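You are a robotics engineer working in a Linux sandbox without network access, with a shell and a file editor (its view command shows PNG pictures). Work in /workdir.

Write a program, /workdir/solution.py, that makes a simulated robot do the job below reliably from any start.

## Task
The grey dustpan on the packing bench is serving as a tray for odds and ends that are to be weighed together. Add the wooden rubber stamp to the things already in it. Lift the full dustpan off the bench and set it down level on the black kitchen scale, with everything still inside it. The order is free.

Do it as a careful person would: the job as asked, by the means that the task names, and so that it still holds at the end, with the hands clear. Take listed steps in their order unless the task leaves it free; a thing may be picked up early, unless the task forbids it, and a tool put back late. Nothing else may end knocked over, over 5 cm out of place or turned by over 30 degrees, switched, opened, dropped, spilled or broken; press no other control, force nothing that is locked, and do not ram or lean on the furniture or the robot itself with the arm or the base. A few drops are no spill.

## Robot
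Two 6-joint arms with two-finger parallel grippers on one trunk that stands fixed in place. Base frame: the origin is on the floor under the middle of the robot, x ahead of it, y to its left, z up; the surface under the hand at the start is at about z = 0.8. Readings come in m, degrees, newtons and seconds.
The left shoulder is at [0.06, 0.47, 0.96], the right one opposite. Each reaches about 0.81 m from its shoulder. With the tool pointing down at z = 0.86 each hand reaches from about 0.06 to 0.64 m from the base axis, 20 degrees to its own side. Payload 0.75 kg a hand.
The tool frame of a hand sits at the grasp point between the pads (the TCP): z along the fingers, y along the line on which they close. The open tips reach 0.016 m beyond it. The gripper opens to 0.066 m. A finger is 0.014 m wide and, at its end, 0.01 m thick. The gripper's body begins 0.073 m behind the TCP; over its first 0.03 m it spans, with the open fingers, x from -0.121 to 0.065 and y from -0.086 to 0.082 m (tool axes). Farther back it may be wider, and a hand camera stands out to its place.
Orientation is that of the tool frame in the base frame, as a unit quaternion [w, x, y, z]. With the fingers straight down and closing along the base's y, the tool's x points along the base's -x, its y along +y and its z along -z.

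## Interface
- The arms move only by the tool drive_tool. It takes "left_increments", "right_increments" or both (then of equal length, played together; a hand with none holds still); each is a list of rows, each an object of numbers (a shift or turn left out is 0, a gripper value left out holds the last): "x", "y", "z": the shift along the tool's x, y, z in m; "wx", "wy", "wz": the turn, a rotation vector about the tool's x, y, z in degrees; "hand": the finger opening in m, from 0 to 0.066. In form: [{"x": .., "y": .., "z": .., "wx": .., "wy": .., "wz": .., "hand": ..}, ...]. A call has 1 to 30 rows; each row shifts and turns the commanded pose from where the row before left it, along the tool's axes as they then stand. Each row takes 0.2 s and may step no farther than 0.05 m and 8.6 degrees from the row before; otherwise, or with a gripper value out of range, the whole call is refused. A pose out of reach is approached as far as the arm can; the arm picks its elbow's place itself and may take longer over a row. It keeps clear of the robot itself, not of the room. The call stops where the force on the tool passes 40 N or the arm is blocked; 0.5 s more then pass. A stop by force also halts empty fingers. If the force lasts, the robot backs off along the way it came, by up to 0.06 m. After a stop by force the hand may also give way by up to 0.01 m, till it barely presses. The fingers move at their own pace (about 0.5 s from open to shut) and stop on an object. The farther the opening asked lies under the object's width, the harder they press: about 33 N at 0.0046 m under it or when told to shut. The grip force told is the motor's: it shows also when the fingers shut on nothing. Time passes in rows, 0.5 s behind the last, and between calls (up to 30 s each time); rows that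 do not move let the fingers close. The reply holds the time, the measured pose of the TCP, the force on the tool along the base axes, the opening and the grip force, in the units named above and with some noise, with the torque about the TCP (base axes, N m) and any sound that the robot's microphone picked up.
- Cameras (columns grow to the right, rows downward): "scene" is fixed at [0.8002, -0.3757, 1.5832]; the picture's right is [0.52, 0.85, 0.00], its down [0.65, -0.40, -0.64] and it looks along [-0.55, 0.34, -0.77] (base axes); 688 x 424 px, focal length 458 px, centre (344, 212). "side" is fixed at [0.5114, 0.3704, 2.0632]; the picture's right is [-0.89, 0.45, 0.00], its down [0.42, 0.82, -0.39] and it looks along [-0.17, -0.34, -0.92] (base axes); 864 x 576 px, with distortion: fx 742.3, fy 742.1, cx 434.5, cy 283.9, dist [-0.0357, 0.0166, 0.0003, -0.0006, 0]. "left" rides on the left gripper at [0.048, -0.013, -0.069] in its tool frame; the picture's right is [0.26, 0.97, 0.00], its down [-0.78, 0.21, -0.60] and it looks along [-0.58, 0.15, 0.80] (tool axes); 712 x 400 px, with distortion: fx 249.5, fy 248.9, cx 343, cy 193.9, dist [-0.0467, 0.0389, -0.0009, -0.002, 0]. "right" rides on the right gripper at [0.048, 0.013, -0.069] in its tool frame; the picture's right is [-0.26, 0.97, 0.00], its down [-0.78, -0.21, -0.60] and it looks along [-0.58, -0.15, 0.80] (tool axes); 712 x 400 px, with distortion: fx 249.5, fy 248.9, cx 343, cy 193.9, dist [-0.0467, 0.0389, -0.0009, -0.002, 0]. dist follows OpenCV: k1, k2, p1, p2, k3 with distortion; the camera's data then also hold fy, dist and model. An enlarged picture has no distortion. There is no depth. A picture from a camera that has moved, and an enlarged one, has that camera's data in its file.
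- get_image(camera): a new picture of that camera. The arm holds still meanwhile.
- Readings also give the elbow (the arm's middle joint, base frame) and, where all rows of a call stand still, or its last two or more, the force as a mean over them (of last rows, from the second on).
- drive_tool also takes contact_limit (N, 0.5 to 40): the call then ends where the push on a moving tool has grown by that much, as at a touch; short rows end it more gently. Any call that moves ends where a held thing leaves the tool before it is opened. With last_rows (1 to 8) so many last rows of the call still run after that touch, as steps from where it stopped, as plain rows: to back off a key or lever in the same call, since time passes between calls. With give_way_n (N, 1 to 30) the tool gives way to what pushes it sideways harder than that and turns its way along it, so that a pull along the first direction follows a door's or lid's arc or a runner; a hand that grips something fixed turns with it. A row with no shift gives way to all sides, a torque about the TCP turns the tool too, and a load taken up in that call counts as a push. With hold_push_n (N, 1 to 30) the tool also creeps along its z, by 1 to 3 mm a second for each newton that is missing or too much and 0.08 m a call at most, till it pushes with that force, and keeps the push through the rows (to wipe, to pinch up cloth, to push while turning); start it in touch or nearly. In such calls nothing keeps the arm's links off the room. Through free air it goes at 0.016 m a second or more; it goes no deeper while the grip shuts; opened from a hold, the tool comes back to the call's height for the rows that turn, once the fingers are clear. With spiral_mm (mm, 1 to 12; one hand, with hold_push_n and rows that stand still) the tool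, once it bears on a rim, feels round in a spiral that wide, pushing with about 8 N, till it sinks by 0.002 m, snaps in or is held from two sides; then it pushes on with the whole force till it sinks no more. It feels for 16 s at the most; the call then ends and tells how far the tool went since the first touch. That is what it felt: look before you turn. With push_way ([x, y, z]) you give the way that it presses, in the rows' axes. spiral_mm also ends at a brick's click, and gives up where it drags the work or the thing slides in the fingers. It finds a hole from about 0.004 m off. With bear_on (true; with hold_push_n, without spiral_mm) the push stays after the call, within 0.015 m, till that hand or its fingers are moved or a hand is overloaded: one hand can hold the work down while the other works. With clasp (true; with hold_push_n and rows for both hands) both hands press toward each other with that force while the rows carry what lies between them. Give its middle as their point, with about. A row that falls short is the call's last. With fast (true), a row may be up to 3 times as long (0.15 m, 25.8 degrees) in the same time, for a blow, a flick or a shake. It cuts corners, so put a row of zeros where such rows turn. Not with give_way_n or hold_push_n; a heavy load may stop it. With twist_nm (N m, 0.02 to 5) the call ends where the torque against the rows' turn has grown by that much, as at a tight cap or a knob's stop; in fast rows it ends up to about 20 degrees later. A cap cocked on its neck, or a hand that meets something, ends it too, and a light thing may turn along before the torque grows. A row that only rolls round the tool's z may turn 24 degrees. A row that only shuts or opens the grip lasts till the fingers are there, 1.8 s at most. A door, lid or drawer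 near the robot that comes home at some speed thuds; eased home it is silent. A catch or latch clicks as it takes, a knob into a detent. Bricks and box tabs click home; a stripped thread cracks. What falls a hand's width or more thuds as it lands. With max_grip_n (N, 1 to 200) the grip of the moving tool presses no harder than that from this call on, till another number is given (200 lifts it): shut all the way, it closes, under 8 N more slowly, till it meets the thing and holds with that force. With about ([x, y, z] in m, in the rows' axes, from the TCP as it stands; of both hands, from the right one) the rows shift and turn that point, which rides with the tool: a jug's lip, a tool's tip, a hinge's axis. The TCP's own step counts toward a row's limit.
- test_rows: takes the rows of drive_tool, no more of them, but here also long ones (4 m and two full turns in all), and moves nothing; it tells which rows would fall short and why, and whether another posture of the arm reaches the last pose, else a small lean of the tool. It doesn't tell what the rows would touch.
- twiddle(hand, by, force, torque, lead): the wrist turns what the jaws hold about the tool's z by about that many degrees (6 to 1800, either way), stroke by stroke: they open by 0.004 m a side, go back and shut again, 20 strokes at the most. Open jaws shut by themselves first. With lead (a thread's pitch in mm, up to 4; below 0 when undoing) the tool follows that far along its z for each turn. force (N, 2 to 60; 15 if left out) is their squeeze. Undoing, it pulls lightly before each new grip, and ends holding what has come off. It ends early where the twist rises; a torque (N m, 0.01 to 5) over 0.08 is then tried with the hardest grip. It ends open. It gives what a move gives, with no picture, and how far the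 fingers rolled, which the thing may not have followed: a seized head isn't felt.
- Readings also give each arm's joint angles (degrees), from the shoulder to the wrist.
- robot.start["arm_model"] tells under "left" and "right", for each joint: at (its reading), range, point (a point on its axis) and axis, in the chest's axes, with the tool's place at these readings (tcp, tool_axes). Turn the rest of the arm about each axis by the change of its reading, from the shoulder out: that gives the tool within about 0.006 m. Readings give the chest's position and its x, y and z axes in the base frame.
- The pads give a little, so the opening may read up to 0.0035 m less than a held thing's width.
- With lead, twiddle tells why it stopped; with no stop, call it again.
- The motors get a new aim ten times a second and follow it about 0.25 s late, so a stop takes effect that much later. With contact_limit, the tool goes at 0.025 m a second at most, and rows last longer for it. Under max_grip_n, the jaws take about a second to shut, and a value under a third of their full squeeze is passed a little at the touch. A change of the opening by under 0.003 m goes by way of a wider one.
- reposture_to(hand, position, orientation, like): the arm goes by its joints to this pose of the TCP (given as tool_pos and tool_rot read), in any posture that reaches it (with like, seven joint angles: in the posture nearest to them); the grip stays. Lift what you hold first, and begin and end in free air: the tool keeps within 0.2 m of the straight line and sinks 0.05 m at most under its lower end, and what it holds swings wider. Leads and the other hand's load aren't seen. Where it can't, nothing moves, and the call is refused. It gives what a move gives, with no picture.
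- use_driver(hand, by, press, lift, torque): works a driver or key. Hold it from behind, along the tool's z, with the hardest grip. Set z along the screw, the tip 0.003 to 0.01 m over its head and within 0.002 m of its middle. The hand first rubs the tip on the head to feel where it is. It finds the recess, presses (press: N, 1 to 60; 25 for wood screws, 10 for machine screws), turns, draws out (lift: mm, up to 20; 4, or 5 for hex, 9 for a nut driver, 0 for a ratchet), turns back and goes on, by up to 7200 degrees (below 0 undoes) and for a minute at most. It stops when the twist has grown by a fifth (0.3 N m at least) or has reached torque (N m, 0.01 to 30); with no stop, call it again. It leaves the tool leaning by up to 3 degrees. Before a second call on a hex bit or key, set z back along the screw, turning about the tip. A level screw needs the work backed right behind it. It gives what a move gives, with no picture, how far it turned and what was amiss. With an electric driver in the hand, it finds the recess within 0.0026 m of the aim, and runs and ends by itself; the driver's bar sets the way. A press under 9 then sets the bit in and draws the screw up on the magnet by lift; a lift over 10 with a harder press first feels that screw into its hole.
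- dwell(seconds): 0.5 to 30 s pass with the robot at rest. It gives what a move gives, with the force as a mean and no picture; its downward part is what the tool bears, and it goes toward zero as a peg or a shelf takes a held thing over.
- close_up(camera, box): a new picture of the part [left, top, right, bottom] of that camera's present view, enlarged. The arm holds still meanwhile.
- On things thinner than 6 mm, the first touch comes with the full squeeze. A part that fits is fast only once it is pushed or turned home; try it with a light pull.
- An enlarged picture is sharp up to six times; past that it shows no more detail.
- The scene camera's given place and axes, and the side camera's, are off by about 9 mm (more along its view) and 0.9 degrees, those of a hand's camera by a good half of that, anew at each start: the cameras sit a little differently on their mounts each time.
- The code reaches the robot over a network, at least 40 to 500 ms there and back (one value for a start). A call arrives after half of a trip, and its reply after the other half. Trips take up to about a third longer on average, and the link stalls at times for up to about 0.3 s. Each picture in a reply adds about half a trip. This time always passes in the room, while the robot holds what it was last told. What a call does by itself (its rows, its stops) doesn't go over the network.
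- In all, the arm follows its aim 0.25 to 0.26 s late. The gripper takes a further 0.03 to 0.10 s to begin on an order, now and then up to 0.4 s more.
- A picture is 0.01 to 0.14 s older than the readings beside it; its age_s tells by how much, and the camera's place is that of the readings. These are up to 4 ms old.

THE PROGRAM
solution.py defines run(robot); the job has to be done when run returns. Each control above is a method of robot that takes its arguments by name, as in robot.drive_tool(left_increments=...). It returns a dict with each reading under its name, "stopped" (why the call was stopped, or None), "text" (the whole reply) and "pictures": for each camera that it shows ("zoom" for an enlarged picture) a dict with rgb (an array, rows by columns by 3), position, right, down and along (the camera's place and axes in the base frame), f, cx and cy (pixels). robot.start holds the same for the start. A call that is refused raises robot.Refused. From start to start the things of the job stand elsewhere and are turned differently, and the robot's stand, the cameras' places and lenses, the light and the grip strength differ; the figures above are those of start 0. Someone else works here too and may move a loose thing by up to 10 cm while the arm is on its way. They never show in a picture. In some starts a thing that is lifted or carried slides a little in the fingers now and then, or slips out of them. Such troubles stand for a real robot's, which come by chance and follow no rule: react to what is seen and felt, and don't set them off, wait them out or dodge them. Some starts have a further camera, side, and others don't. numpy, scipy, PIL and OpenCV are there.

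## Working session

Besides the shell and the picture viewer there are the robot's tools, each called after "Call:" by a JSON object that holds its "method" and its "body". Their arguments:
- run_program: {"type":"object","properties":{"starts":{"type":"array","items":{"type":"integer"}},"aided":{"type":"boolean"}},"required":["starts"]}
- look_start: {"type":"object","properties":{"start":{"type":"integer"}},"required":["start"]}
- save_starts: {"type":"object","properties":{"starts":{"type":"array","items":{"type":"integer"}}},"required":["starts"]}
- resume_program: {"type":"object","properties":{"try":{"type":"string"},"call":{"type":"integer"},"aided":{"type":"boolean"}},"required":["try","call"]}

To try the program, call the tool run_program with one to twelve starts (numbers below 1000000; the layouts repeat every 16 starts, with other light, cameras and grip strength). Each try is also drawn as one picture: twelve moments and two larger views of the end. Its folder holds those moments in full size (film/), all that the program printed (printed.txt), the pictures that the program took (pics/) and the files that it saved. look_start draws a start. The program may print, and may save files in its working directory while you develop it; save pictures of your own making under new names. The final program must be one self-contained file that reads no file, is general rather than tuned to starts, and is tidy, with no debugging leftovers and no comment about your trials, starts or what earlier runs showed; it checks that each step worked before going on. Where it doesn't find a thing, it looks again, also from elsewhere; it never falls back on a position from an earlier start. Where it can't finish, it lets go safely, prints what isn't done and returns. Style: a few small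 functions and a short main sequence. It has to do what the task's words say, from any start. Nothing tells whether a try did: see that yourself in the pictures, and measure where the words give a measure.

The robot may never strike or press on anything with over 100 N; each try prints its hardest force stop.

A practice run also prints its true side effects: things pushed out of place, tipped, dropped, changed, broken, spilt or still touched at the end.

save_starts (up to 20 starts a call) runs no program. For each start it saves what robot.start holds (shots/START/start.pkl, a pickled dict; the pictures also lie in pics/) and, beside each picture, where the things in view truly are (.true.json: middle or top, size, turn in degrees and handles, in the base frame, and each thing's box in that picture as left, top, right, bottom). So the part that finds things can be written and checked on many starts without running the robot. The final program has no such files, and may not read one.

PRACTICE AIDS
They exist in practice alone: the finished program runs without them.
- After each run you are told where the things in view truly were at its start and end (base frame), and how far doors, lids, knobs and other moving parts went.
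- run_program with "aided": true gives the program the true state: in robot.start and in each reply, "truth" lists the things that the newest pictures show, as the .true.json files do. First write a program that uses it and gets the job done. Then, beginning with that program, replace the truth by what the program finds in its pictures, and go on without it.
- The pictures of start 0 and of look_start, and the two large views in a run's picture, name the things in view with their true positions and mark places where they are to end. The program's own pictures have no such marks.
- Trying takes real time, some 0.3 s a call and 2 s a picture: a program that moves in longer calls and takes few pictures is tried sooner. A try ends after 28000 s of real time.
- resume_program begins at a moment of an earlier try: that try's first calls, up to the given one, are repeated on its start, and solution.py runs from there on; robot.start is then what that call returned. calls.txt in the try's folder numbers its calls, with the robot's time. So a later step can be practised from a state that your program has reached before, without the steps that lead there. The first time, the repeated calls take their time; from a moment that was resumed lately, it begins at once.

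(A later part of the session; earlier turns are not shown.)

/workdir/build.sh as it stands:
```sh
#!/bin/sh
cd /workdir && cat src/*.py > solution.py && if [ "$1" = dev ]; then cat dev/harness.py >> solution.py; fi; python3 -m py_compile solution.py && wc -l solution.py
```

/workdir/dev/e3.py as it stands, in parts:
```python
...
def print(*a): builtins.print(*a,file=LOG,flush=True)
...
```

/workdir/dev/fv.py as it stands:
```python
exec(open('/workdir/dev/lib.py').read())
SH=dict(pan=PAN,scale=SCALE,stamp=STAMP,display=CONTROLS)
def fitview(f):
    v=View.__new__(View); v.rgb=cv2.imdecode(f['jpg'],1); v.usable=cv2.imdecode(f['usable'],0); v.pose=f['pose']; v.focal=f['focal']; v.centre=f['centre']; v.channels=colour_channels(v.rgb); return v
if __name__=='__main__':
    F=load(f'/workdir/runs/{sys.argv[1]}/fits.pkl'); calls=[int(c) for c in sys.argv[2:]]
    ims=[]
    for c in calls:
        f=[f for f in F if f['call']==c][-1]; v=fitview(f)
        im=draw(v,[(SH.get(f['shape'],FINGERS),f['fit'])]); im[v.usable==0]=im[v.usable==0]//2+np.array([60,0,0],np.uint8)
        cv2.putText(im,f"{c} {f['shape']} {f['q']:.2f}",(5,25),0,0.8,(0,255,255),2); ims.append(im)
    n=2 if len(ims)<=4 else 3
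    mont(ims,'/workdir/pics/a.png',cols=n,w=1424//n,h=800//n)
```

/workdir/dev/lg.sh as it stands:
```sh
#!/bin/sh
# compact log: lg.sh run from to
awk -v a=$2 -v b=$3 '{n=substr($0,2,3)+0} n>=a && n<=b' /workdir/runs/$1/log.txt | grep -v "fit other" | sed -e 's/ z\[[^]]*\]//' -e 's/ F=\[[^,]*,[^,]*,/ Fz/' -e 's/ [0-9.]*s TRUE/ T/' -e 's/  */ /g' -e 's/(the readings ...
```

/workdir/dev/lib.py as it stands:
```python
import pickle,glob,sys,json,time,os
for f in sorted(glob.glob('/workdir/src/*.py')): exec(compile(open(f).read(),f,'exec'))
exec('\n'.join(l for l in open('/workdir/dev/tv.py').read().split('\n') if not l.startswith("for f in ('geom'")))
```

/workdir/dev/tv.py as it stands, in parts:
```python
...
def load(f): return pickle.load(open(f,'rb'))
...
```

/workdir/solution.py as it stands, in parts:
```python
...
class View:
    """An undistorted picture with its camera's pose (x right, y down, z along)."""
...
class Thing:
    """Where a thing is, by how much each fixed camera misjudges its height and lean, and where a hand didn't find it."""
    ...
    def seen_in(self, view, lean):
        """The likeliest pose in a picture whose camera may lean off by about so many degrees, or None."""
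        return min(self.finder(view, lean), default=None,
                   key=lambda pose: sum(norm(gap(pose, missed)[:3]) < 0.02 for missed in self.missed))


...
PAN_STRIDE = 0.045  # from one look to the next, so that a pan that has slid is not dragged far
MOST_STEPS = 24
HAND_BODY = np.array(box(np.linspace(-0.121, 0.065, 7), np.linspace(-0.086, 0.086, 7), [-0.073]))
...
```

```bash
cd /workdir && python3 -W error - <<'E'
import warnings,pickle,numpy as np
exec(open('solution.py').read())
warnings.simplefilter('default')
S=pickle.load(open('shots/0/start.pkl','rb'))
for cam in ('scene','left'):
    for val in (128,0,255):
        p=dict(S['pictures'][cam]); p['rgb']=np.full_like(p['rgb'],val); v=View(p)
        print(cam,val,[Thing('x',s,f).seen_in(v,1) for s,f in ((STAMP,find_stamp),(PAN,find_pan),(SCALE,find_scale))])
E
cp solution.py solution_clean_v1.py; md5sum solution.py
```

```text
scene 128 [None, None, None]
scene 0 [None, None, None]
scene 255 [None, None, None]
left 128 [None, None, None]
left 0 [None, None, None]
left 255 [None, None, None]
46d98aa3a8c4f7f3d773269c939e2795  solution.pyException ignored in: <_io.FileIO name='solution.py' mode='rb' closefd=True>
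Traceback (most recent call last):
  File "<stdin>", line 2, in <module>
ResourceWarning: unclosed file <_io.TextIOWrapper name='solution.py' mode='r' encoding='UTF-8'>
<stdin>:4: ResourceWarning: unclosed file <_io.BufferedReader name='shots/0/start.pkl'>
ResourceWarning: Enable tracemalloc to get the object allocation traceback
numpy/_core/fromnumeric.py:3860: RuntimeWarning: Mean of empty slice.
  return _methods._mean(a, axis=axis, dtype=dtype,
numpy/_core/_methods.py:144: RuntimeWarning: invalid value encountered in divide
  ret = ret.dtype.type(ret / rcount)
```

Call:
{"method": "run_program", "body": {"starts": [1000,1001,1002,1003,1004,1005,1006,1007,1008,1009,1010,1011]}}

```text
start 1000: the program ran to its end; ended at 185 s after 130 calls; force stops 0; side effects: none; picture: runs/025_start1000/film.png
truly, at the start (base frame, m): rubber stamp middle [0.476, -0.095, 0.839], turned -12.0 degrees; dustpan top [0.4, 0.137, 0.805], turned 0.0 degrees; dustpan middle [0.362, 0.137, 0.832], turned 0.0 degrees; kitchen scale pan top [0.375, -0.282, 0.824], turned 0.0 degrees; empty tape core middle [0.4, 0.198, 0.828], turned -90.0 degrees; marker pen middle [0.425, 0.087, 0.813], turned -90.0 degrees; kitchen scale middle [0.375, -0.3, 0.812], turned 0.0 degrees; this way up label middle [0.548, -0.153, 0.801], turned -90.0 degrees; fragile label middle [0.548, -0.047, 0.801], turned -90.0 degrees; kitchen scale tare button middle [0.453, -0.406, 0.825], slid to -0.0 (shut 0.0, open 0.002); label backing sheet middle [0.585, -0.1, 0.8], turned -90.0 degrees; sponge middle [0.57, 0.34, 0.816]; packing slip middle [0.56, -0.312, 0.8]; checked label middle [0.621, -0.153, 0.801], turned -90.0 degrees; heavy label middle [0.621, -0.047, 0.801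], turned -90.0 degrees; spare tape roll middle [0.705, 0.11, 0.824], turned -90.0 degrees
truly, at the end (base frame, m): rubber stamp middle [0.362, -0.289, 0.867], turned 81.0 degrees; dustpan top [0.375, -0.254, 0.829], turned 1.0 degrees; dustpan middle [0.337, -0.255, 0.856], turned 1.0 degrees; kitchen scale pan top [0.375, -0.282, 0.824], turned 0.0 degrees; marker pen middle [0.397, -0.299, 0.836], turned -88.0 degrees; kitchen scale tare button middle [0.453, -0.406, 0.825], slid to -0.0 (shut 0.0, open 0.002); kitchen scale middle [0.375, -0.3, 0.812], turned 0.0 degrees; empty tape core middle [0.389, -0.197, 0.86], turned -95.0 degrees
truly, parts that move: kitchen scale tare button slides from 0 (shut) to 2 (open) mm: -0 at the start, -0 to -0 on the way, -0 at the end
Done: the dustpan is on the scale, with the stamp and its other things in it.

start 1001: the program ran to its end; ended at 210 s after 155 calls; force stops 0; side effects: none; picture: runs/025_start1001/film.png
truly, at the start (base frame, m): rubber stamp middle [0.459, -0.071, 0.839], turned -13.0 degrees; dustpan top [0.45, 0.137, 0.805], turned 0.0 degrees; dustpan middle [0.412, 0.137, 0.832], turned 0.0 degrees; kitchen scale pan top [0.425, -0.282, 0.824], turned 0.0 degrees; empty tape core middle [0.45, 0.197, 0.828], turned -90.0 degrees; marker pen middle [0.475, 0.087, 0.813], turned -90.0 degrees; fragile label middle [0.598, -0.047, 0.801], turned -90.0 degrees; kitchen scale middle [0.425, -0.3, 0.812], turned 0.0 degrees; label backing sheet middle [0.635, -0.1, 0.8], turned -90.0 degrees; this way up label middle [0.598, -0.153, 0.801], turned -90.0 degrees; heavy label middle [0.671, -0.047, 0.801], turned -90.0 degrees; sponge middle [0.62, 0.34, 0.816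]; kitchen scale tare button middle [0.503, -0.406, 0.825], slid to -0.0 (shut 0.0, open 0.002)
truly, at the end (base frame, m): rubber stamp middle [0.425, -0.283, 0.867], turned -92.0 degrees; dustpan top [0.428, -0.255, 0.829], turned 0.0 degrees; dustpan middle [0.39, -0.255, 0.856], turned 0.0 degrees; kitchen scale pan top [0.425, -0.282, 0.824], turned 0.0 degrees; marker pen middle [0.449, -0.306, 0.836], turned -90.0 degrees; kitchen scale middle [0.425, -0.3, 0.812], turned 0.0 degrees; kitchen scale tare button middle [0.503, -0.406, 0.825], slid to -0.0 (shut 0.0, open 0.002); empty tape core middle [0.427, -0.198, 0.852], turned -93.0 degrees
truly, parts that move: kitchen scale tare button slides from 0 (shut) to 2 (open) mm: -0 at the start, -0 to -0 on the way, -0 at the end; top desk pedestal drawer slides from 0 (shut) to 455 (open) mm: 0 at the start, 0 to 0 on the way, 0 at the end
Looking again, since the right arm was stopped: stopped in row 1 (right hand): the held thing left the tool; the commanded pose is now the measured one.
Done: the dustpan is on the scale, with the stamp and its other things in it.

start 1002: the program ran to its end; ended at 183 s after 97 calls; force stops 0; side effects: none; picture: runs/025_start1002/film.png
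truly, at the start (base frame, m): rubber stamp middle [0.472, -0.15, 0.839], turned 140.0 degrees; dustpan top [0.4, 0.087, 0.805], turned 0.0 degrees; dustpan middle [0.362, 0.087, 0.832], turned 0.0 degrees; kitchen scale pan top [0.375, -0.332, 0.824], turned 0.0 degrees; marker pen middle [0.425, 0.037, 0.813], turned -90.0 degrees; empty tape core middle [0.4, 0.147, 0.828], turned -90.0 degrees; kitchen scale middle [0.375, -0.35, 0.812], turned 0.0 degrees; fragile label middle [0.548, -0.097, 0.801], turned -90.0 degrees; kitchen scale tare button middle [0.453, -0.456, 0.825], slid to -0.0 (shut 0.0, open 0.002); label backing sheet middle [0.585, -0.15, 0.8], turned -90.0 degrees; packing slip middle [0.56, -0.362, 0.8]; heavy label middle [0.621, -0.097, 0.801], turned -90.0 degrees; this way up label middle [0.548, -0.203, 0.801], turned -90.0 degrees; sponge middle [0.57, 0.29, 0.816]; spare tape roll middle [0.705, 0.06, 0.824], turned -90.0 degrees; checked label middle [0.621, -0.203, 0.801], turned -90.0 degrees
truly, at the end (base frame, m): rubber stamp middle [0.356, -0.33, 0.867], turned 79.0 degrees; dustpan top [0.376, -0.308, 0.829], turned 0.0 degrees; dustpan middle [0.338, -0.308, 0.856], turned 0.0 degrees; kitchen scale pan top [0.375, -0.332, 0.824], turned 0.0 degrees; marker pen middle [0.401, -0.358, 0.837], turned -90.0 degrees; kitchen scale middle [0.375, -0.35, 0.812], turned 0.0 degrees; kitchen scale tare button middle [0.453, -0.456, 0.825], slid to -0.0 (shut 0.0, open 0.002); empty tape core middle [0.375, -0.247, 0.852], turned -90.0 degrees
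truly, parts that move: kitchen scale tare button slides from 0 (shut) to 2 (open) mm: -0 at the start, -0 to -0 on the way, -0 at the end
Done: the dustpan is on the scale, with the stamp and its other things in it.

start 1003: the program ran to its end; ended at 182 s after 138 calls; force stops 0; side effects: none; picture: runs/025_start1003/film.png
truly, at the start (base frame, m): rubber stamp middle [0.368, -0.072, 0.839], turned 10.0 degrees; dustpan top [0.4, 0.187, 0.805], turned 0.0 degrees; dustpan middle [0.362, 0.187, 0.832], turned 0.0 degrees; kitchen scale pan top [0.375, -0.232, 0.824], turned 0.0 degrees; empty tape core middle [0.4, 0.248, 0.828], turned -90.0 degrees; marker pen middle [0.425, 0.137, 0.813], turned -90.0 degrees; kitchen scale middle [0.375, -0.25, 0.812], turned 0.0 degrees; this way up label middle [0.548, -0.103, 0.801], turned -90.0 degrees; kitchen scale tare button middle [0.453, -0.356, 0.825], slid to -0.0 (shut 0.0, open 0.002); fragile label middle [0.548, 0.003, 0.801], turned -90.0 degrees; label backing sheet middle [0.585, -0.05, 0.8], turned -90.0 degrees; packing slip middle [0.56, -0.262, 0.8]; checked label middle [0.621, -0.103, 0.801], turned -90.0 degrees; heavy label middle [0.621, 0.003, 0.801], turned -90.0 degrees; sponge middle [0.57, 0.39, 0.816]; spare tape roll middle [0.705, 0.16, 0.824], turned -90.0 degrees
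truly, at the end (base frame, m): rubber stamp middle [0.354, -0.232, 0.867], turned 80.0 degrees; dustpan top [0.371, -0.206, 0.829], turned 0.0 degrees; dustpan middle [0.333, -0.206, 0.856], turned 0.0 degrees; kitchen scale pan top [0.375, -0.232, 0.824], turned 0.0 degrees; kitchen scale tare button middle [0.453, -0.356, 0.825], slid to -0.0 (shut 0.0, open 0.002); marker pen middle [0.395, -0.25, 0.837], turned -92.0 degrees; kitchen scale middle [0.375, -0.25, 0.812], turned 0.0 degrees
truly, parts that move: kitchen scale tare button slides from 0 (shut) to 2 (open) mm: -0 at the start, -0 to -0 on the way, -0 at the end
Done: the dustpan is on the scale, with the stamp and its other things in it.

start 1004: the program ran to its end; ended at 177 s after 123 calls; force stops 0; side effects: none; picture: runs/025_start1004/film.png
truly, at the start (base frame, m): rubber stamp middle [0.481, -0.05, 0.839], turned -86.0 degrees; dustpan top [0.4, 0.137, 0.805], turned 0.0 degrees; dustpan middle [0.362, 0.137, 0.832], turned 0.0 degrees; kitchen scale pan top [0.375, -0.282, 0.824], turned 0.0 degrees; kitchen scale middle [0.375, -0.3, 0.812], turned 0.0 degrees; empty tape core middle [0.4, 0.197, 0.828], turned -90.0 degrees; marker pen middle [0.425, 0.087, 0.813], turned -90.0 degrees; this way up label middle [0.548, -0.153, 0.801], turned -90.0 degrees; kitchen scale tare button middle [0.453, -0.406, 0.825], slid to -0.0 (shut 0.0, open 0.002); fragile label middle [0.548, -0.047, 0.801], turned -90.0 degrees; label backing sheet middle [0.585, -0.1, 0.8], turned -90.0 degrees; packing slip middle [0.56, -0.312, 0.8]; checked label middle [0.621, -0.153, 0.801], turned -90.0 degrees; heavy label middle [0.621, -0.047, 0.801], turned -90.0 degrees
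truly, at the end (base frame, m): rubber stamp middle [0.369, -0.289, 0.867], turned -82.0 degrees; dustpan top [0.377, -0.258, 0.829], turned -2.0 degrees; dustpan middle [0.339, -0.256, 0.856], turned -2.0 degrees; kitchen scale pan top [0.375, -0.282, 0.824], turned 0.0 degrees; marker pen middle [0.396, -0.308, 0.836], turned -91.0 degrees; kitchen scale tare button middle [0.453, -0.406, 0.825], slid to -0.0 (shut 0.0, open 0.002); kitchen scale middle [0.375, -0.3, 0.812], turned 0.0 degrees; empty tape core middle [0.377, -0.199, 0.852], turned -87.0 degrees
truly, parts that move: kitchen scale tare button slides from 0 (shut) to 2 (open) mm: -0 at the start, -0 to -0 on the way, -0 at the end; top desk pedestal drawer slides from 0 (shut) to 455 (open) mm: 0 at the start, 0 to 0 on the way, 0 at the end
Looking again, since the dustpan slipped out of the fingers.
Done: the dustpan is on the scale, with the stamp and its other things in it.

start 1005: the program ran to its end; ended at 252 s after 166 calls; force stops 0; side effects: none; picture: runs/025_start1005/film.png
truly, at the start (base frame, m): rubber stamp middle [0.468, -0.076, 0.839], turned 114.0 degrees; dustpan top [0.4, 0.137, 0.805], turned 0.0 degrees; dustpan middle [0.362, 0.137, 0.832], turned 0.0 degrees; kitchen scale pan top [0.375, -0.282, 0.824], turned 0.0 degrees; empty tape core middle [0.4, 0.198, 0.828], turned -90.0 degrees; marker pen middle [0.425, 0.087, 0.813], turned -90.0 degrees; kitchen scale middle [0.375, -0.3, 0.812], turned 0.0 degrees; fragile label middle [0.548, -0.047, 0.801], turned -90.0 degrees; sponge middle [0.57, 0.34, 0.816]; heavy label middle [0.621, -0.047, 0.801], turned -90.0 degrees; this way up label middle [0.548, -0.153, 0.801], turned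 -90.0 degrees; label backing sheet middle [0.585, -0.1, 0.8], turned -90.0 degrees; spare tape roll middle [0.705, 0.11, 0.824], turned -90.0 degrees; kitchen scale tare button middle [0.453, -0.406, 0.825], slid to -0.0 (shut 0.0, open 0.002)
truly, at the end (base frame, m): rubber stamp middle [0.373, -0.309, 0.867], turned 84.0 degrees; dustpan top [0.379, -0.257, 0.829], turned -1.0 degrees; dustpan middle [0.341, -0.257, 0.856], turned -1.0 degrees; kitchen scale pan top [0.375, -0.282, 0.824], turned 0.0 degrees; marker pen middle [0.401, -0.309, 0.836], turned -93.0 degrees; kitchen scale tare button middle [0.453, -0.406, 0.825], slid to -0.0 (shut 0.0, open 0.002); kitchen scale middle [0.375, -0.3, 0.812], turned 0.0 degrees; empty tape core middle [0.376, -0.205, 0.852], turned -88.0 degrees
truly, parts that move: kitchen scale tare button slides from 0 (shut) to 2 (open) mm: -0 at the start, -0 to -0 on the way, -0 at the end; top desk pedestal drawer slides from 0 (shut) to 455 (open) mm: 0 at the start, 0 to 0 on the way, 0 at the end; spray bottle trigger turns from 0 (shut) to 20 (open) degrees: -0 at the start, -0 to -0 on the way, -0 at the end
Looking again, since the left arm was stopped: stopped in row 1 (left hand): the held thing left the tool; the commanded pose is now the measured one.
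Done: the dustpan is on the scale, with the stamp and its other things in it.

start 1006: the program ran to its end; ended at 186 s after 132 calls; force stops 0; side effects: none; picture: runs/025_start1006/film.png
truly, at the start (base frame, m): rubber stamp middle [0.427, -0.045, 0.839], turned -162.0 degrees; dustpan top [0.4, 0.137, 0.805], turned 0.0 degrees; dustpan middle [0.362, 0.137, 0.832], turned 0.0 degrees; kitchen scale pan top [0.375, -0.282, 0.824], turned 0.0 degrees; kitchen scale middle [0.375, -0.3, 0.812], turned 0.0 degrees; this way up label middle [0.548, -0.153, 0.801], turned -90.0 degrees; empty tape core middle [0.4, 0.197, 0.828], turned -90.0 degrees; marker pen middle [0.425, 0.087, 0.813], turned -90.0 degrees; kitchen scale tare button middle [0.453, -0.406, 0.825], slid to -0.0 (shut 0.0, open 0.002); fragile label middle [0.548, -0.047, 0.801], turned -90.0 degrees; label backing sheet middle [0.585, -0.1, 0.8], turned -90.0 degrees; packing slip middle [0.56, -0.312, 0.8]; checked label middle [0.621, -0.153, 0.801], turned -90.0 degrees; heavy label middle [0.621, -0.047, 0.801], turned -90.0 degrees; packing slip middle [0.56, -0.475, 0.8]
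truly, at the end (base frame, m): rubber stamp middle [0.361, -0.283, 0.867], turned -88.0 degrees; dustpan top [0.381, -0.256, 0.829], turned -1.0 degrees; dustpan middle [0.343, -0.255, 0.856], turned -1.0 degrees; kitchen scale pan top [0.375, -0.282, 0.824], turned 0.0 degrees; marker pen middle [0.398, -0.308, 0.836], turned -90.0 degrees; kitchen scale tare button middle [0.453, -0.406, 0.825], slid to -0.0 (shut 0.0, open 0.002); kitchen scale middle [0.375, -0.3, 0.812], turned 0.0 degrees; empty tape core middle [0.378, -0.197, 0.852], turned -93.0 degrees
truly, parts that move: kitchen scale tare button slides from 0 (shut) to 2 (open) mm: -0 at the start, -0 to -0 on the way, -0 at the end
Done: the dustpan is on the scale, with the stamp and its other things in it.

start 1007: the program ran to its end; ended at 218 s after 160 calls; force stops 0; side effects: none; picture: runs/025_start1007/film.png
truly, at the start (base frame, m): rubber stamp middle [0.428, -0.045, 0.839], turned -38.0 degrees; dustpan top [0.4, 0.187, 0.805], turned 0.0 degrees; dustpan middle [0.362, 0.187, 0.832], turned 0.0 degrees; kitchen scale pan top [0.375, -0.232, 0.824], turned 0.0 degrees; kitchen scale middle [0.375, -0.25, 0.812], turned 0.0 degrees; empty tape core middle [0.4, 0.248, 0.828], turned -90.0 degrees; marker pen middle [0.425, 0.137, 0.813], turned -90.0 degrees; this way up label middle [0.548, -0.103, 0.801], turned -90.0 degrees; kitchen scale tare button middle [0.453, -0.356, 0.825], slid to -0.0 (shut 0.0, open 0.002); fragile label middle [0.548, 0.003, 0.801], turned -90.0 degrees; label backing sheet middle [0.585, -0.05, 0.8], turned -90.0 degrees; packing slip middle [0.56, -0.262, 0.8]; checked label middle [0.621, -0.103, 0.801], turned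 -90.0 degrees; heavy label middle [0.621, 0.003, 0.801], turned -90.0 degrees; sponge middle [0.57, 0.39, 0.816]
truly, at the end (base frame, m): rubber stamp middle [0.377, -0.255, 0.85], turned 71.0 degrees; dustpan top [0.382, -0.209, 0.829], turned -2.0 degrees; dustpan middle [0.344, -0.208, 0.856], turned -2.0 degrees; kitchen scale pan top [0.375, -0.232, 0.824], turned 0.0 degrees; kitchen scale tare button middle [0.453, -0.356, 0.825], slid to -0.0 (shut 0.0, open 0.002); marker pen middle [0.42, -0.257, 0.838], turned -95.0 degrees; kitchen scale middle [0.375, -0.25, 0.812], turned 0.0 degrees
truly, parts that move: kitchen scale tare button slides from 0 (shut) to 2 (open) mm: -0 at the start, -0 to -0 on the way, -0 at the end
Looking again, since the left arm was stopped: stopped in row 1 (left hand): the held thing left the tool; the commanded pose is now the measured one.
Looking again, since the dustpan slipped out of the fingers.
Done: the dustpan is on the scale, with the stamp and its other things in it.

start 1008: the program ran to its end; ended at 196 s after 130 calls; force stops 0; side effects: none; picture: runs/025_start1008/film.png
truly, at the start (base frame, m): rubber stamp middle [0.363, -0.114, 0.839], turned -146.0 degrees; dustpan top [0.4, 0.137, 0.805], turned 0.0 degrees; dustpan middle [0.362, 0.137, 0.832], turned 0.0 degrees; kitchen scale pan top [0.375, -0.282, 0.824], turned 0.0 degrees; empty tape core middle [0.4, 0.198, 0.828], turned -90.0 degrees; marker pen middle [0.425, 0.087, 0.813], turned -90.0 degrees; kitchen scale middle [0.375, -0.3, 0.812], turned 0.0 degrees; kitchen scale tare button middle [0.453, -0.406, 0.825], slid to -0.0 (shut 0.0, open 0.002); fragile label middle [0.548, -0.047, 0.801],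 turned -90.0 degrees; this way up label middle [0.548, -0.153, 0.801], turned -90.0 degrees; packing slip middle [0.56, -0.312, 0.8]; sponge middle [0.57, 0.34, 0.816]; label backing sheet middle [0.585, -0.1, 0.8], turned -90.0 degrees; heavy label middle [0.621, -0.047, 0.801], turned -90.0 degrees; checked label middle [0.621, -0.153, 0.801], turned -90.0 degrees; spare tape roll middle [0.705, 0.11, 0.824], turned -90.0 degrees
truly, at the end (base frame, m): rubber stamp middle [0.366, -0.294, 0.867], turned -85.0 degrees; dustpan top [0.368, -0.267, 0.829], turned 0.0 degrees; dustpan middle [0.33, -0.267, 0.856], turned 0.0 degrees; kitchen scale pan top [0.375, -0.282, 0.824], turned 0.0 degrees; marker pen middle [0.392, -0.316, 0.837], turned -89.0 degrees; kitchen scale tare button middle [0.453, -0.406, 0.825], slid to -0.0 (shut 0.0, open 0.002); kitchen scale middle [0.375, -0.3, 0.812], turned 0.0 degrees; empty tape core middle [0.367, -0.206, 0.852], turned -90.0 degrees
truly, parts that move: kitchen scale tare button slides from 0 (shut) to 2 (open) mm: -0 at the start, -0 to -0 on the way, -0 at the end
Done: the dustpan is on the scale, with the stamp and its other things in it.

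start 1009: the program ran to its end; ended at 204 s after 128 calls; force stops 0; side effects: none; picture: runs/025_start1009/film.png
truly, at the start (base frame, m): rubber stamp middle [0.459, -0.114, 0.839], turned 12.0 degrees; dustpan top [0.4, 0.137, 0.805], turned 0.0 degrees; dustpan middle [0.362, 0.137, 0.832], turned 0.0 degrees; kitchen scale pan top [0.375, -0.282, 0.824], turned 0.0 degrees; empty tape core middle [0.4, 0.198, 0.828], turned -90.0 degrees; marker pen middle [0.425, 0.087, 0.813], turned -90.0 degrees; fragile label middle [0.548, -0.047, 0.801], turned -90.0 degrees; kitchen scale middle [0.375, -0.3, 0.812], turned 0.0 degrees; label backing sheet middle [0.585, -0.1, 0.8], turned -90.0 degrees; heavy label middle [0.621, -0.047, 0.801], turned -90.0 degrees; sponge middle [0.57, 0.34, 0.816]; this way up label middle [0.548, -0.153, 0.801], turned -90.0 degrees; kitchen scale tare button middle [0.453, -0.406, 0.825], slid to -0.0 (shut 0.0, open 0.002); spare tape roll middle [0.705, 0.11, 0.824], turned -90.0 degrees; checked label middle [0.621, -0.153, 0.801], turned -90.0 degrees; packing slip middle [0.56, -0.312, 0.8]
truly, at the end (base frame, m): rubber stamp middle [0.359, -0.286, 0.867], turned 89.0 degrees; dustpan top [0.375, -0.261, 0.829], turned 1.0 degrees; dustpan middle [0.337, -0.261, 0.856], turned 1.0 degrees; kitchen scale pan top [0.375, -0.282, 0.824], turned 0.0 degrees; marker pen middle [0.401, -0.306, 0.837], turned -85.0 degrees; kitchen scale tare button middle [0.453, -0.406, 0.825], slid to -0.0 (shut 0.0, open 0.002); kitchen scale middle [0.375, -0.3, 0.812], turned 0.0 degrees; empty tape core middle [0.372, -0.2, 0.852], turned -89.0 degrees
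truly, parts that move: kitchen scale tare button slides from 0 (shut) to 2 (open) mm: -0 at the start, -0 to -0 on the way, -0 at the end
Done: the dustpan is on the scale, with the stamp and its other things in it.

start 1010: the program ran to its end; ended at 136 s after 101 calls; force stops 0; side effects: none; picture: runs/025_start1010/film.png
truly, at the start (base frame, m): rubber stamp middle [0.421, -0.145, 0.839], turned -156.0 degrees; dustpan top [0.45, 0.087, 0.805], turned 0.0 degrees; dustpan middle [0.412, 0.087, 0.832], turned 0.0 degrees; kitchen scale pan top [0.425, -0.332, 0.824], turned 0.0 degrees; empty tape core middle [0.45, 0.148, 0.828], turned -90.0 degrees; marker pen middle [0.475, 0.037, 0.813], turned -90.0 degrees; kitchen scale middle [0.425, -0.35, 0.812], turned 0.0 degrees
truly, at the end (base frame, m): rubber stamp middle [0.414, -0.329, 0.867], turned -92.0 degrees; dustpan top [0.428, -0.309, 0.829], turned -1.0 degrees; dustpan middle [0.39, -0.308, 0.856], turned -1.0 degrees; kitchen scale pan top [0.425, -0.332, 0.824], turned 0.0 degrees; marker pen middle [0.45, -0.357, 0.837], turned -90.0 degrees; kitchen scale middle [0.425, -0.35, 0.812], turned 0.0 degrees; empty tape core middle [0.428, -0.248, 0.852], turned -91.0 degrees; kitchen scale tare button middle [0.503, -0.456, 0.825], slid to -0.0 (shut 0.0, open 0.002)
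truly, parts that move: kitchen scale tare button slides from 0 (shut) to 2 (open) mm: -0 at the start, -0 to -0 on the way, -0 at the end; top desk pedestal drawer slides from 0 (shut) to 455 (open) mm: 0 at the start, 0 to 0 on the way, 0 at the end
Done: the dustpan is on the scale, with the stamp and its other things in it.

start 1011: the program ran to its end; ended at 2128 s after 1003 calls; force stops 0; side effects: none; picture: runs/025_start1011/film.png
truly, at the start (base frame, m): rubber stamp middle [0.468, -0.102, 0.839], turned 81.0 degrees; dustpan top [0.45, 0.137, 0.805], turned 0.0 degrees; dustpan middle [0.412, 0.137, 0.832], turned 0.0 degrees; kitchen scale pan top [0.425, -0.282, 0.824], turned 0.0 degrees; empty tape core middle [0.45, 0.198, 0.828], turned -90.0 degrees; marker pen middle [0.475, 0.087, 0.813], turned -90.0 degrees; kitchen scale middle [0.425, -0.3, 0.812], turned 0.0 degrees; kitchen scale tare button middle [0.503, -0.406, 0.825], slid to -0.0 (shut 0.0, open 0.002); this way up label middle [0.598, -0.153, 0.801], turned -90.0 degrees; fragile label middle [0.598, -0.047, 0.801], turned -90.0 degrees; label backing sheet middle [0.635, -0.1, 0.8], turned -90.0 degrees; packing slip middle [0.61, -0.312, 0.8]
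truly, at the end (base frame, m): rubber stamp middle [0.447, 0.187, 0.851], turned 68.0 degrees; dustpan top [0.45, 0.137, 0.805], turned 0.0 degrees; dustpan middle [0.412, 0.137, 0.832], turned 0.0 degrees; kitchen scale pan top [0.425, -0.282, 0.824], turned 0.0 degrees; kitchen scale middle [0.425, -0.3, 0.812], turned 0.0 degrees; kitchen scale tare button middle [0.503, -0.406, 0.825], slid to -0.0 (shut 0.0, open 0.002)
truly, parts that move: kitchen scale tare button slides from 0 (shut) to 2 (open) mm: -0 at the start, -0 to -0 on the way, -0 at the end; top desk pedestal drawer slides from 0 (shut) to 455 (open) mm: 0 at the start, 0 to 0 on the way, 0 at the end; spray bottle trigger turns from 0 (shut) to 20 (open) degrees: -0 at the start, -0 to -0 on the way, -0 at the end
Looking again, since the stamp is nowhere to be seen.
Looking again, since the stamp is nowhere to be seen.
Looking again, since the stamp is nowhere to be seen.
Looking again, since the stamp is nowhere to be seen.
Looking again, since the stamp is nowhere to be seen.
Looking again, since the stamp is nowhere to be seen.
Looking again, since the stamp is nowhere to be seen.
Looking again, since the stamp is nowhere to be seen.
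Looking again, since the stamp is nowhere to be seen.
Looking again, since the stamp is nowhere to be seen.
Looking again, since the stamp is nowhere to be seen.
Looking again, since the stamp is nowhere to be seen.
Looking again, since the stamp is nowhere to be seen.
Looking again, since the stamp is nowhere to be seen.
Looking again, since the stamp is nowhere to be seen.
Looking again, since the stamp is nowhere to be seen.
Looking again, since the stamp is nowhere to be seen.
Looking again, since the stamp is nowhere to be seen.
Looking again, since the stamp is nowhere to be seen.
Looking again, since the stamp is nowhere to be seen.
Looking again, since the stamp is nowhere to be seen.
Looking again, since the stamp is nowhere to be seen.
Looking again, since the stamp is nowhere to be seen.
Looking again, since the stamp is nowhere to be seen.
Not done: the stamp is not in the dustpan, nor the dustpan weighed with it.
```

View /workdir/runs/025_start1011/film.png

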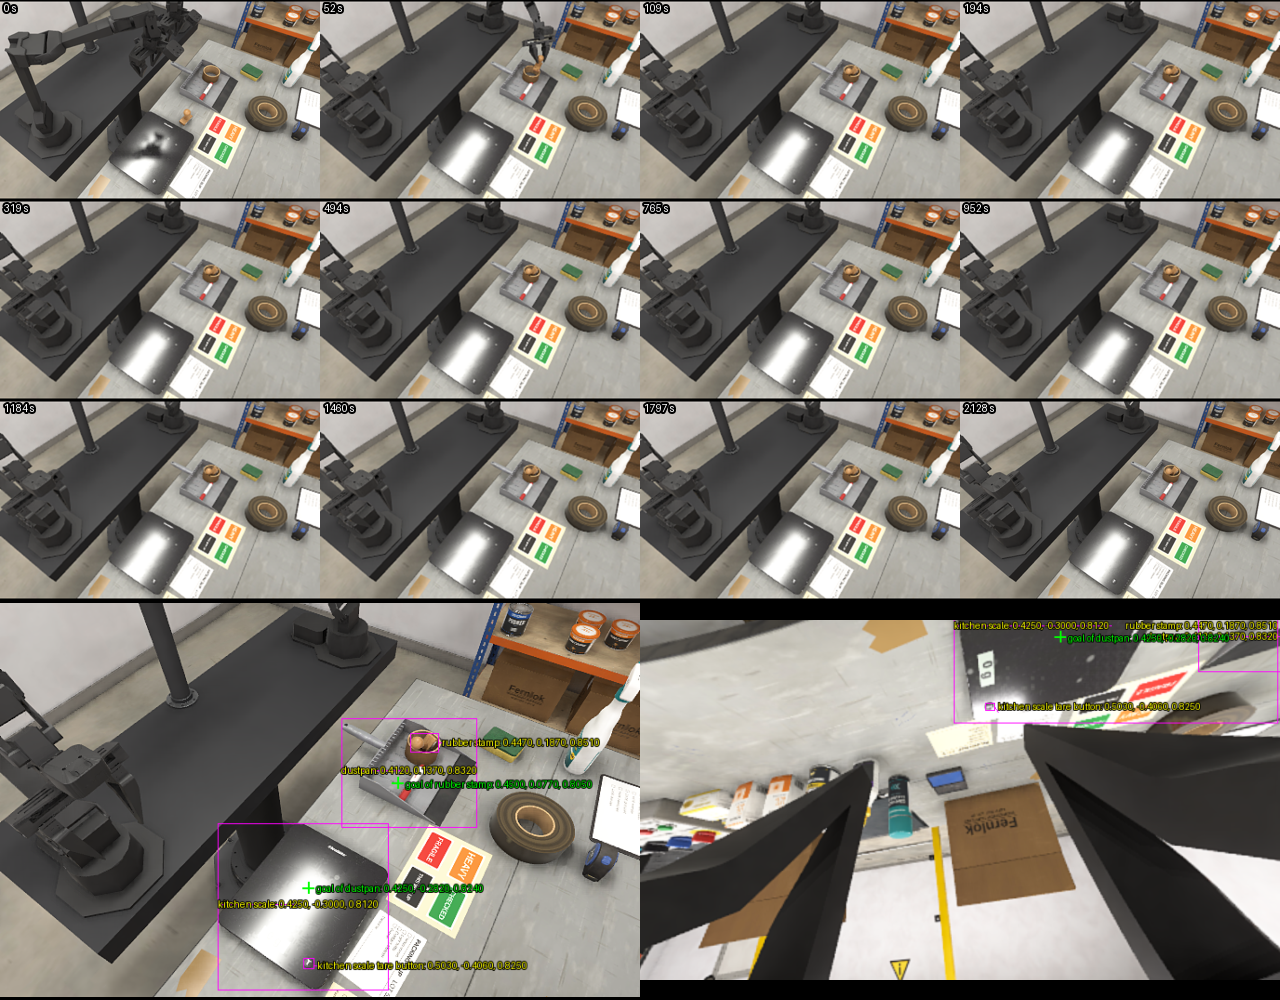

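```bash
cd /workdir; ls runs/025_start1011/pics | head -30 | tr '\n' ' '; sed -n 1,46p runs/025_start1011/calls.txt | tr '\n' ';'
```

```text
000_left.json 000_left.png 000_right.json 000_right.png 000_scene.json 000_scene.png 000_side.json 000_side.png 004_zoom.json 004_zoom.png 005_zoom.json 005_zoom.png 006_zoom.json 006_zoom.png 007_zoom.json 007_zoom.png 009_zoom.json 009_zoom.png 010_zoom.json 010_zoom.png 011_zoom.json 011_zoom.png 012_zoom.json 012_zoom.png 014_zoom.json 014_zoom.png 015_zoom.json 015_zoom.png 016_zoom.json 016_zoom.png 1 2.9 s drive_tool;2 6.4 s drive_tool;3 6.6 s close_up;4 8.5 s close_up;5 9.3 s close_up;6 11.9 s close_up;7 12.7 s close_up;8 15.4 s close_up;9 16.4 s close_up;10 17.2 s close_up;11 17.6 s close_up;12 19.5 s close_up;13 20.4 s close_up;14 21.8 s drive_tool;15 22.0 s get_image;16 28.5 s drive_tool;17 29.8 s drive_tool;18 30.1 s get_image;19 31.3 s close_up;20 33.7 s drive_tool;21 33.9 s get_image;22 36.3 s drive_tool;23 36.6 s get_image;24 38.4 s drive_tool;25 39.7 s drive_tool;26 41.5 s drive_tool;27 41.7 s close_up;28 44.3 s drive_tool;29 45.6 s drive_tool;30 50.6 s drive_tool;31 51.5 s drive_tool;32 51.7 s close_up;33 52.8 s close_up;34 55.1 s drive_tool;35 56.4 s drive_tool;36 57.3 s drive_tool;37 62.0 s drive_tool;38 63.9 s drive_tool;39 65.8 s drive_tool;40 67.1 s drive_tool;41 70.0 s drive_tool;42 70.2 s close_up;43 71.4 s close_up;44 72.6 s close_up;45 73.4 s close_up;46 74.6 s close_up;
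```

```bash
cd /workdir && ./build.sh dev && sed -i 's/^MOST_STEPS = 24/MOST_STEPS = 2/' solution.py; ls runs/025_start1011/pics | grep png | sed -n 5,40p | tr '\n' ' '
```

```text
1046 solution.py
004_zoom.png 005_zoom.png 006_zoom.png 007_zoom.png 009_zoom.png 010_zoom.png 011_zoom.png 012_zoom.png 014_zoom.png 015_zoom.png 016_zoom.png 018_left.png 022_left.png 023_zoom.png 026_left.png 028_left.png 033_zoom.png 040_zoom.png 041_zoom.png 053_zoom.png 054_zoom.png 055_zoom.png 056_zoom.png 057_zoom.png 058_zoom.png 060_zoom.png 061_zoom.png 065_right.png 070_left.png 075_right.png 080_left.png 085_right.png 090_left.png 095_right.png 1000_left.png 1004_right.png 
```

Call:
{"method": "run_program", "body": {"starts": [1011,1000], "aided": true}}

```text
start 1011: the program ran to its end; ended at 244 s after 123 calls; force stops 0; side effects: none; picture: runs/026_start1011/film.png
truly, at the start (base frame, m): rubber stamp middle [0.468, -0.102, 0.839], turned 81.0 degrees; dustpan top [0.45, 0.137, 0.805], turned 0.0 degrees; dustpan middle [0.412, 0.137, 0.832], turned 0.0 degrees; kitchen scale pan top [0.425, -0.282, 0.824], turned 0.0 degrees; empty tape core middle [0.45, 0.198, 0.828], turned -90.0 degrees; marker pen middle [0.475, 0.087, 0.813], turned -90.0 degrees; kitchen scale middle [0.425, -0.3, 0.812], turned 0.0 degrees; kitchen scale tare button middle [0.503, -0.406, 0.825], slid to -0.0 (shut 0.0, open 0.002); this way up label middle [0.598, -0.153, 0.801], turned -90.0 degrees; fragile label middle [0.598, -0.047, 0.801], turned -90.0 degrees; label backing sheet middle [0.635, -0.1, 0.8], turned -90.0 degrees; packing slip middle [0.61, -0.312, 0.8]
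truly, at the end (base frame, m): rubber stamp middle [0.445, 0.187, 0.852], turned 71.0 degrees; dustpan top [0.45, 0.137, 0.805], turned 0.0 degrees; dustpan middle [0.412, 0.137, 0.832], turned 0.0 degrees; kitchen scale pan top [0.425, -0.282, 0.824], turned 0.0 degrees; kitchen scale middle [0.425, -0.3, 0.812], turned 0.0 degrees; kitchen scale tare button middle [0.503, -0.406, 0.825], slid to -0.0 (shut 0.0, open 0.002)
truly, parts that move: kitchen scale tare button slides from 0 (shut) to 2 (open) mm: -0 at the start, -0 to -0 on the way, -0 at the end; top desk pedestal drawer slides from 0 (shut) to 455 (open) mm: 0 at the start, 0 to 0 on the way, 0 at the end; spray bottle trigger turns from 0 (shut) to 20 (open) degrees: -0 at the start, -0 to -0 on the way, -0 at the end
Looking again, since the stamp is nowhere to be seen.
Looking again, since the stamp is nowhere to be seen.
Not done: the stamp is not in the dustpan, nor the dustpan weighed with it.

start 1000: the program ran to its end; ended at 126 s after 91 calls; force stops 0; side effects: none; picture: runs/026_start1000/film.png
truly, at the start (base frame, m): rubber stamp middle [0.476, -0.095, 0.839], turned -12.0 degrees; dustpan top [0.4, 0.137, 0.805], turned 0.0 degrees; dustpan middle [0.362, 0.137, 0.832], turned 0.0 degrees; kitchen scale pan top [0.375, -0.282, 0.824], turned 0.0 degrees; empty tape core middle [0.4, 0.198, 0.828], turned -90.0 degrees; marker pen middle [0.425, 0.087, 0.813], turned -90.0 degrees; kitchen scale middle [0.375, -0.3, 0.812], turned 0.0 degrees; this way up label middle [0.548, -0.153, 0.801], turned -90.0 degrees; fragile label middle [0.548, -0.047, 0.801], turned -90.0 degrees; kitchen scale tare button middle [0.453, -0.406, 0.825], slid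 to -0.0 (shut 0.0, open 0.002); label backing sheet middle [0.585, -0.1, 0.8], turned -90.0 degrees; sponge middle [0.57, 0.34, 0.816]; packing slip middle [0.56, -0.312, 0.8]; checked label middle [0.621, -0.153, 0.801], turned -90.0 degrees; heavy label middle [0.621, -0.047, 0.801], turned -90.0 degrees; spare tape roll middle [0.705, 0.11, 0.824], turned -90.0 degrees
truly, at the end (base frame, m): rubber stamp middle [0.363, -0.022, 0.843], turned 77.0 degrees; dustpan top [0.377, 0.004, 0.805], turned 0.0 degrees; dustpan middle [0.339, 0.004, 0.832], turned 0.0 degrees; kitchen scale pan top [0.375, -0.282, 0.824], turned 0.0 degrees; kitchen scale tare button middle [0.453, -0.406, 0.825], slid to -0.0 (shut 0.0, open 0.002); kitchen scale middle [0.375, -0.3, 0.812], turned 0.0 degrees
truly, parts that move: kitchen scale tare button slides from 0 (shut) to 2 (open) mm: -0 at the start, -0 to -0 on the way, -0 at the end
Not done: the dustpan is not on the scale.
```

```bash
cd /workdir && ./build.sh >/dev/null; dev/lg.sh 026_start1011 3 44 | cut -c1-190 | awk '!/fit scale/' | head -44; python3 dev/fv.py 026_start1011 9 10 23 27 32 33
```

```text
[ 3 6.4] fit pan scene q=0.76 (453 138 796 | -0.2 0.5 -0.0) T top[0.45, 0.137, 0.805] yaw 0.0 tilt 0 h[0.293, 0.137, 0.849]
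[ 3 6.4] fit pan scene q=0.76 (453 139 795 | -0.1 0.6 -0.0) d[ 0 1 -1 0 0 0] T top[0.45, 0.137, 0.805] yaw 0.0 tilt 0 h[0.293, 0.137, 0.849]
[ 4 6.4] fit pan scene q=0.75 (454 139 796 | -0.4 0.2 -0.3) d[ 0 4 -4 0 0 0] T top[0.45, 0.137, 0.805] yaw 0.0 tilt 0 h[0.293, 0.137, 0.849]
[ 6 6.4] fit pan side q=0.74 (451 137 790 | -0.3 -1.6 0.5) d[ -4 2 -10 0 -2 1] T top[0.45, 0.137, 0.805] yaw 0.0 tilt 0 h[0.293, 0.137, 0.849]
[ 9 6.4] fit pan side q=0.75 (451 137 794 | 0.3 -1.8 0.2) d[-1 -1 -6 0 -2 0] T top[0.45, 0.137, 0.805] yaw 0.0 tilt 0 h[0.293, 0.137, 0.849]
[ 10 6.4] load [9. 7. 0. 0. 0. 0. 0. 0. 0. 0. 0. 0.]
[ 11 6.4] fit stamp side q=0.70 (470 -107 847 | -0.2 0.5 80.6) T yaw 81.0 tilt 0 h[0.468, -0.102, 0.861]
[ 11 6.4] fit stamp side q=0.51 (466 -121 811 | 89.5 75.0 -69.8) T yaw 81.0 tilt 0 h[0.468, -0.102, 0.861]
[ 12 6.4] fit stamp side q=0.70 (468 -112 830 | 0.5 -0.6 80.8) d[ -3 -10 -31 1 0 0] T yaw 81.0 tilt 0 h[0.468, -0.102, 0.861]
[ 13 6.4] plan left tool (471 -102 861 | -23.5 -40.7 -56.8) -> (470 205 865 | -17.7 -42.6 -42.6) place (470 205 865 | 0.0 0.0 95.8) 0.4s
[ 14 21.6] left grip 0.066 moved=[-0.2 1.2 -1.3 -0.3 -0.2 0.4] w=0.0662 g=0.0 Fz 1.0]
[ 17 29.6] left move (439 -46 925 | -23.5 -40.7 -56.8) n=1 miss=[ 0.9 -1.4 0.6 0.5 0. -0.3] w=0.0662 g=0.1 Fz 0.0]
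[ 18 29.6] fit stamp left q=0.65 (477 -104 853 | 3.2 0.5 83.7) d[ 6 -2 -8 2 2 3] T yaw 81.0 tilt 0 h[0.468, -0.102, 0.861]
[ 19 29.6] fit stamp side q=0.63 (468 -113 829 | 0.8 -0.8 80.7) d[ 0 0 -1 0 0 0] T yaw 81.0 tilt 0 h[0.468, -0.102, 0.861]
[ 19 29.6] fit stamp side q=0.63 (468 -112 830 | 0.7 -0.7 80.7) d[0 0 0 0 0 0] T yaw 81.0 tilt 0 h[0.468, -0.102, 0.861]
[ 20 33.3] left move (457 -70 892 | -23.5 -40.7 -56.8) n=1 miss=[-1.4 -0.4 -0.7 -0.1 -0.1 -0.2] w=0.0662 g=0.1 Fz 2.0]
[ 21 33.3] fit stamp left q=0.63 (478 -104 854 | 3.6 1.1 83.1) d[ 1 0 1 0 1 -1] T yaw 81.0 tilt 0 h[0.468, -0.102, 0.861]
[ 22 35.7] left move (467 -86 876 | -23.5 -40.7 -56.8) n=1 miss=[ 1.3 -1. 0.7 -0.2 -0.2 -0. ] w=0.0662 g=0.1 Fz 0.9]
[ 23 35.7] fit stamp left q=0.62 (477 -103 855 | 3.8 1.0 84.2) d[-1 1 1 0 0 1] T yaw 81.0 tilt 0 h[0.468, -0.102, 0.861]
[ 24 37.8] left grip 0.066 moved=[ 0.1 -0.7 0.6 -0.1 -0.1 -0. ] w=0.0662 g=0.0 Fz 1.1]
[ 25 39.0] left move (477 -103 855 | -23.5 -40.7 -56.8) n=1 miss=[ 0.3 0.2 -1.1 0.1 0. 0.2] w=0.0662 g=0.0 Fz 1.4]
[ 26 40.7] left grip 0 moved=[ 0.4 -0.5 0.1 0. 0.2 0.1] w=0.0291 g=32.6 Fz 3.9]
[ 27 40.7] fit stamp side q=0.27 (468 -115 824 | 1.1 -0.7 80.5) d[ 0 -2 -6 0 0 0] T yaw 81.0 tilt 0 h[0.469, -0.102, 0.861]
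[ 27 40.7] fit stamp side q=0.27 (469 -112 830 | 1.1 -0.4 80.6) d[1 0 0 0 1 0] T yaw 81.0 tilt 0 h[0.469, -0.102, 0.861]
[ 29 44.7] left move (478 -104 926 | -23.3 -40.5 -56.5) n=2 miss=[-0.6 -1.1 1.2 -0. 0.1 -0.2] w=0.0291 g=32.8 Fz -8.0]
[ 33 52.4] left move (476 202 931 | -17.6 -42.3 -42.3) n=4 miss=[-1.5 0.2 2.9 -0.2 -0.2 0. ] w=0.0291 g=32.7 Fz 4.1]
[ 34 52.4] fit pan side q=0.67 (451 136 787 | -1.0 -2.9 0.6) d[ 0 -1 -7 -1 -1 0] T top[0.45, 0.137, 0.805] yaw 0.0 tilt 0 h[0.293, 0.137, 0.849]
[ 34 52.4] fit pan side q=0.67 (451 137 794 | 0.2 -2.1 0.3) d[0 0 0 0 0 0] T top[0.45, 0.137, 0.805] yaw 0.0 tilt 0 h[0.293, 0.137, 0.849]
[ 35 52.4] fit stamp side q=0.22 (470 204 916 | 1.5 -1.6 96.1) d[ 3 -2 10 1 0 0] T yaw 96.0 tilt 0 h[0.469, 0.206, 0.94]
[ 35 52.4] fit stamp side q=0.22 (468 204 906 | 0.5 -1.2 96.3) d[ 2 -1 0 0 0 0] T yaw 96.0 tilt 0 h[0.469, 0.206, 0.94]
[ 37 57.1] left move (475 203 877 | -17.7 -42.5 -42.2) n=2 miss=[ 9. -4.5 30.2 -1.9 -2.4 0.4] w=0.0292 g=33.1 Fz 15.9]
[ 39 61.8] after touch TRUE yaw 96.0 tilt 0 h[0.474, 0.205, 0.912]
[ 39 61.8] left touch moved=[-2.5 1.9 -0.7 1.6 0.9 -0.4] w=0.0294 g=33.1 Fz 4.9] 
[ 40 63.6] left grip 0.054400000000000004 moved=[ 0. 0. 0. 0.2 -0.1 -0.2] w=0.0545 g=0.0 Fz -1.3]
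[ 43 69.7] left move (240 470 1130 | 0.0 -30.0 0.0) n=1 miss=[-3.9 2.6 -1.3 -0.9 -0.1 -0.3] w=0.0545 g=0.0 Fz -7.8]
[ 44 69.7] fit pan side q=0.74 (451 137 788 | -0.8 -2.9 0.6) d[ 0 0 -5 -1 -1 0] T top[0.45, 0.137, 0.805] yaw 0.0 tilt 0 h[0.293, 0.137, 0.849]
[ 44 69.7] fit pan side q=0.73 (451 137 795 | 0.6 -2.0 0.1) d[0 0 1 0 0 0] T top[0.45, 0.137, 0.805] yaw 0.0 tilt 0 h[0.293, 0.137, 0.849]Traceback (most recent call last):
  File "/workdir/dev/fv.py", line 9, in <module>
    f=[f for f in F if f['call']==c][-1]; v=fitview(f)
      ~~~~~~~~~~~~~~~~~~~~~~~~~~~~~~^^^^
IndexError: list index out of range
```

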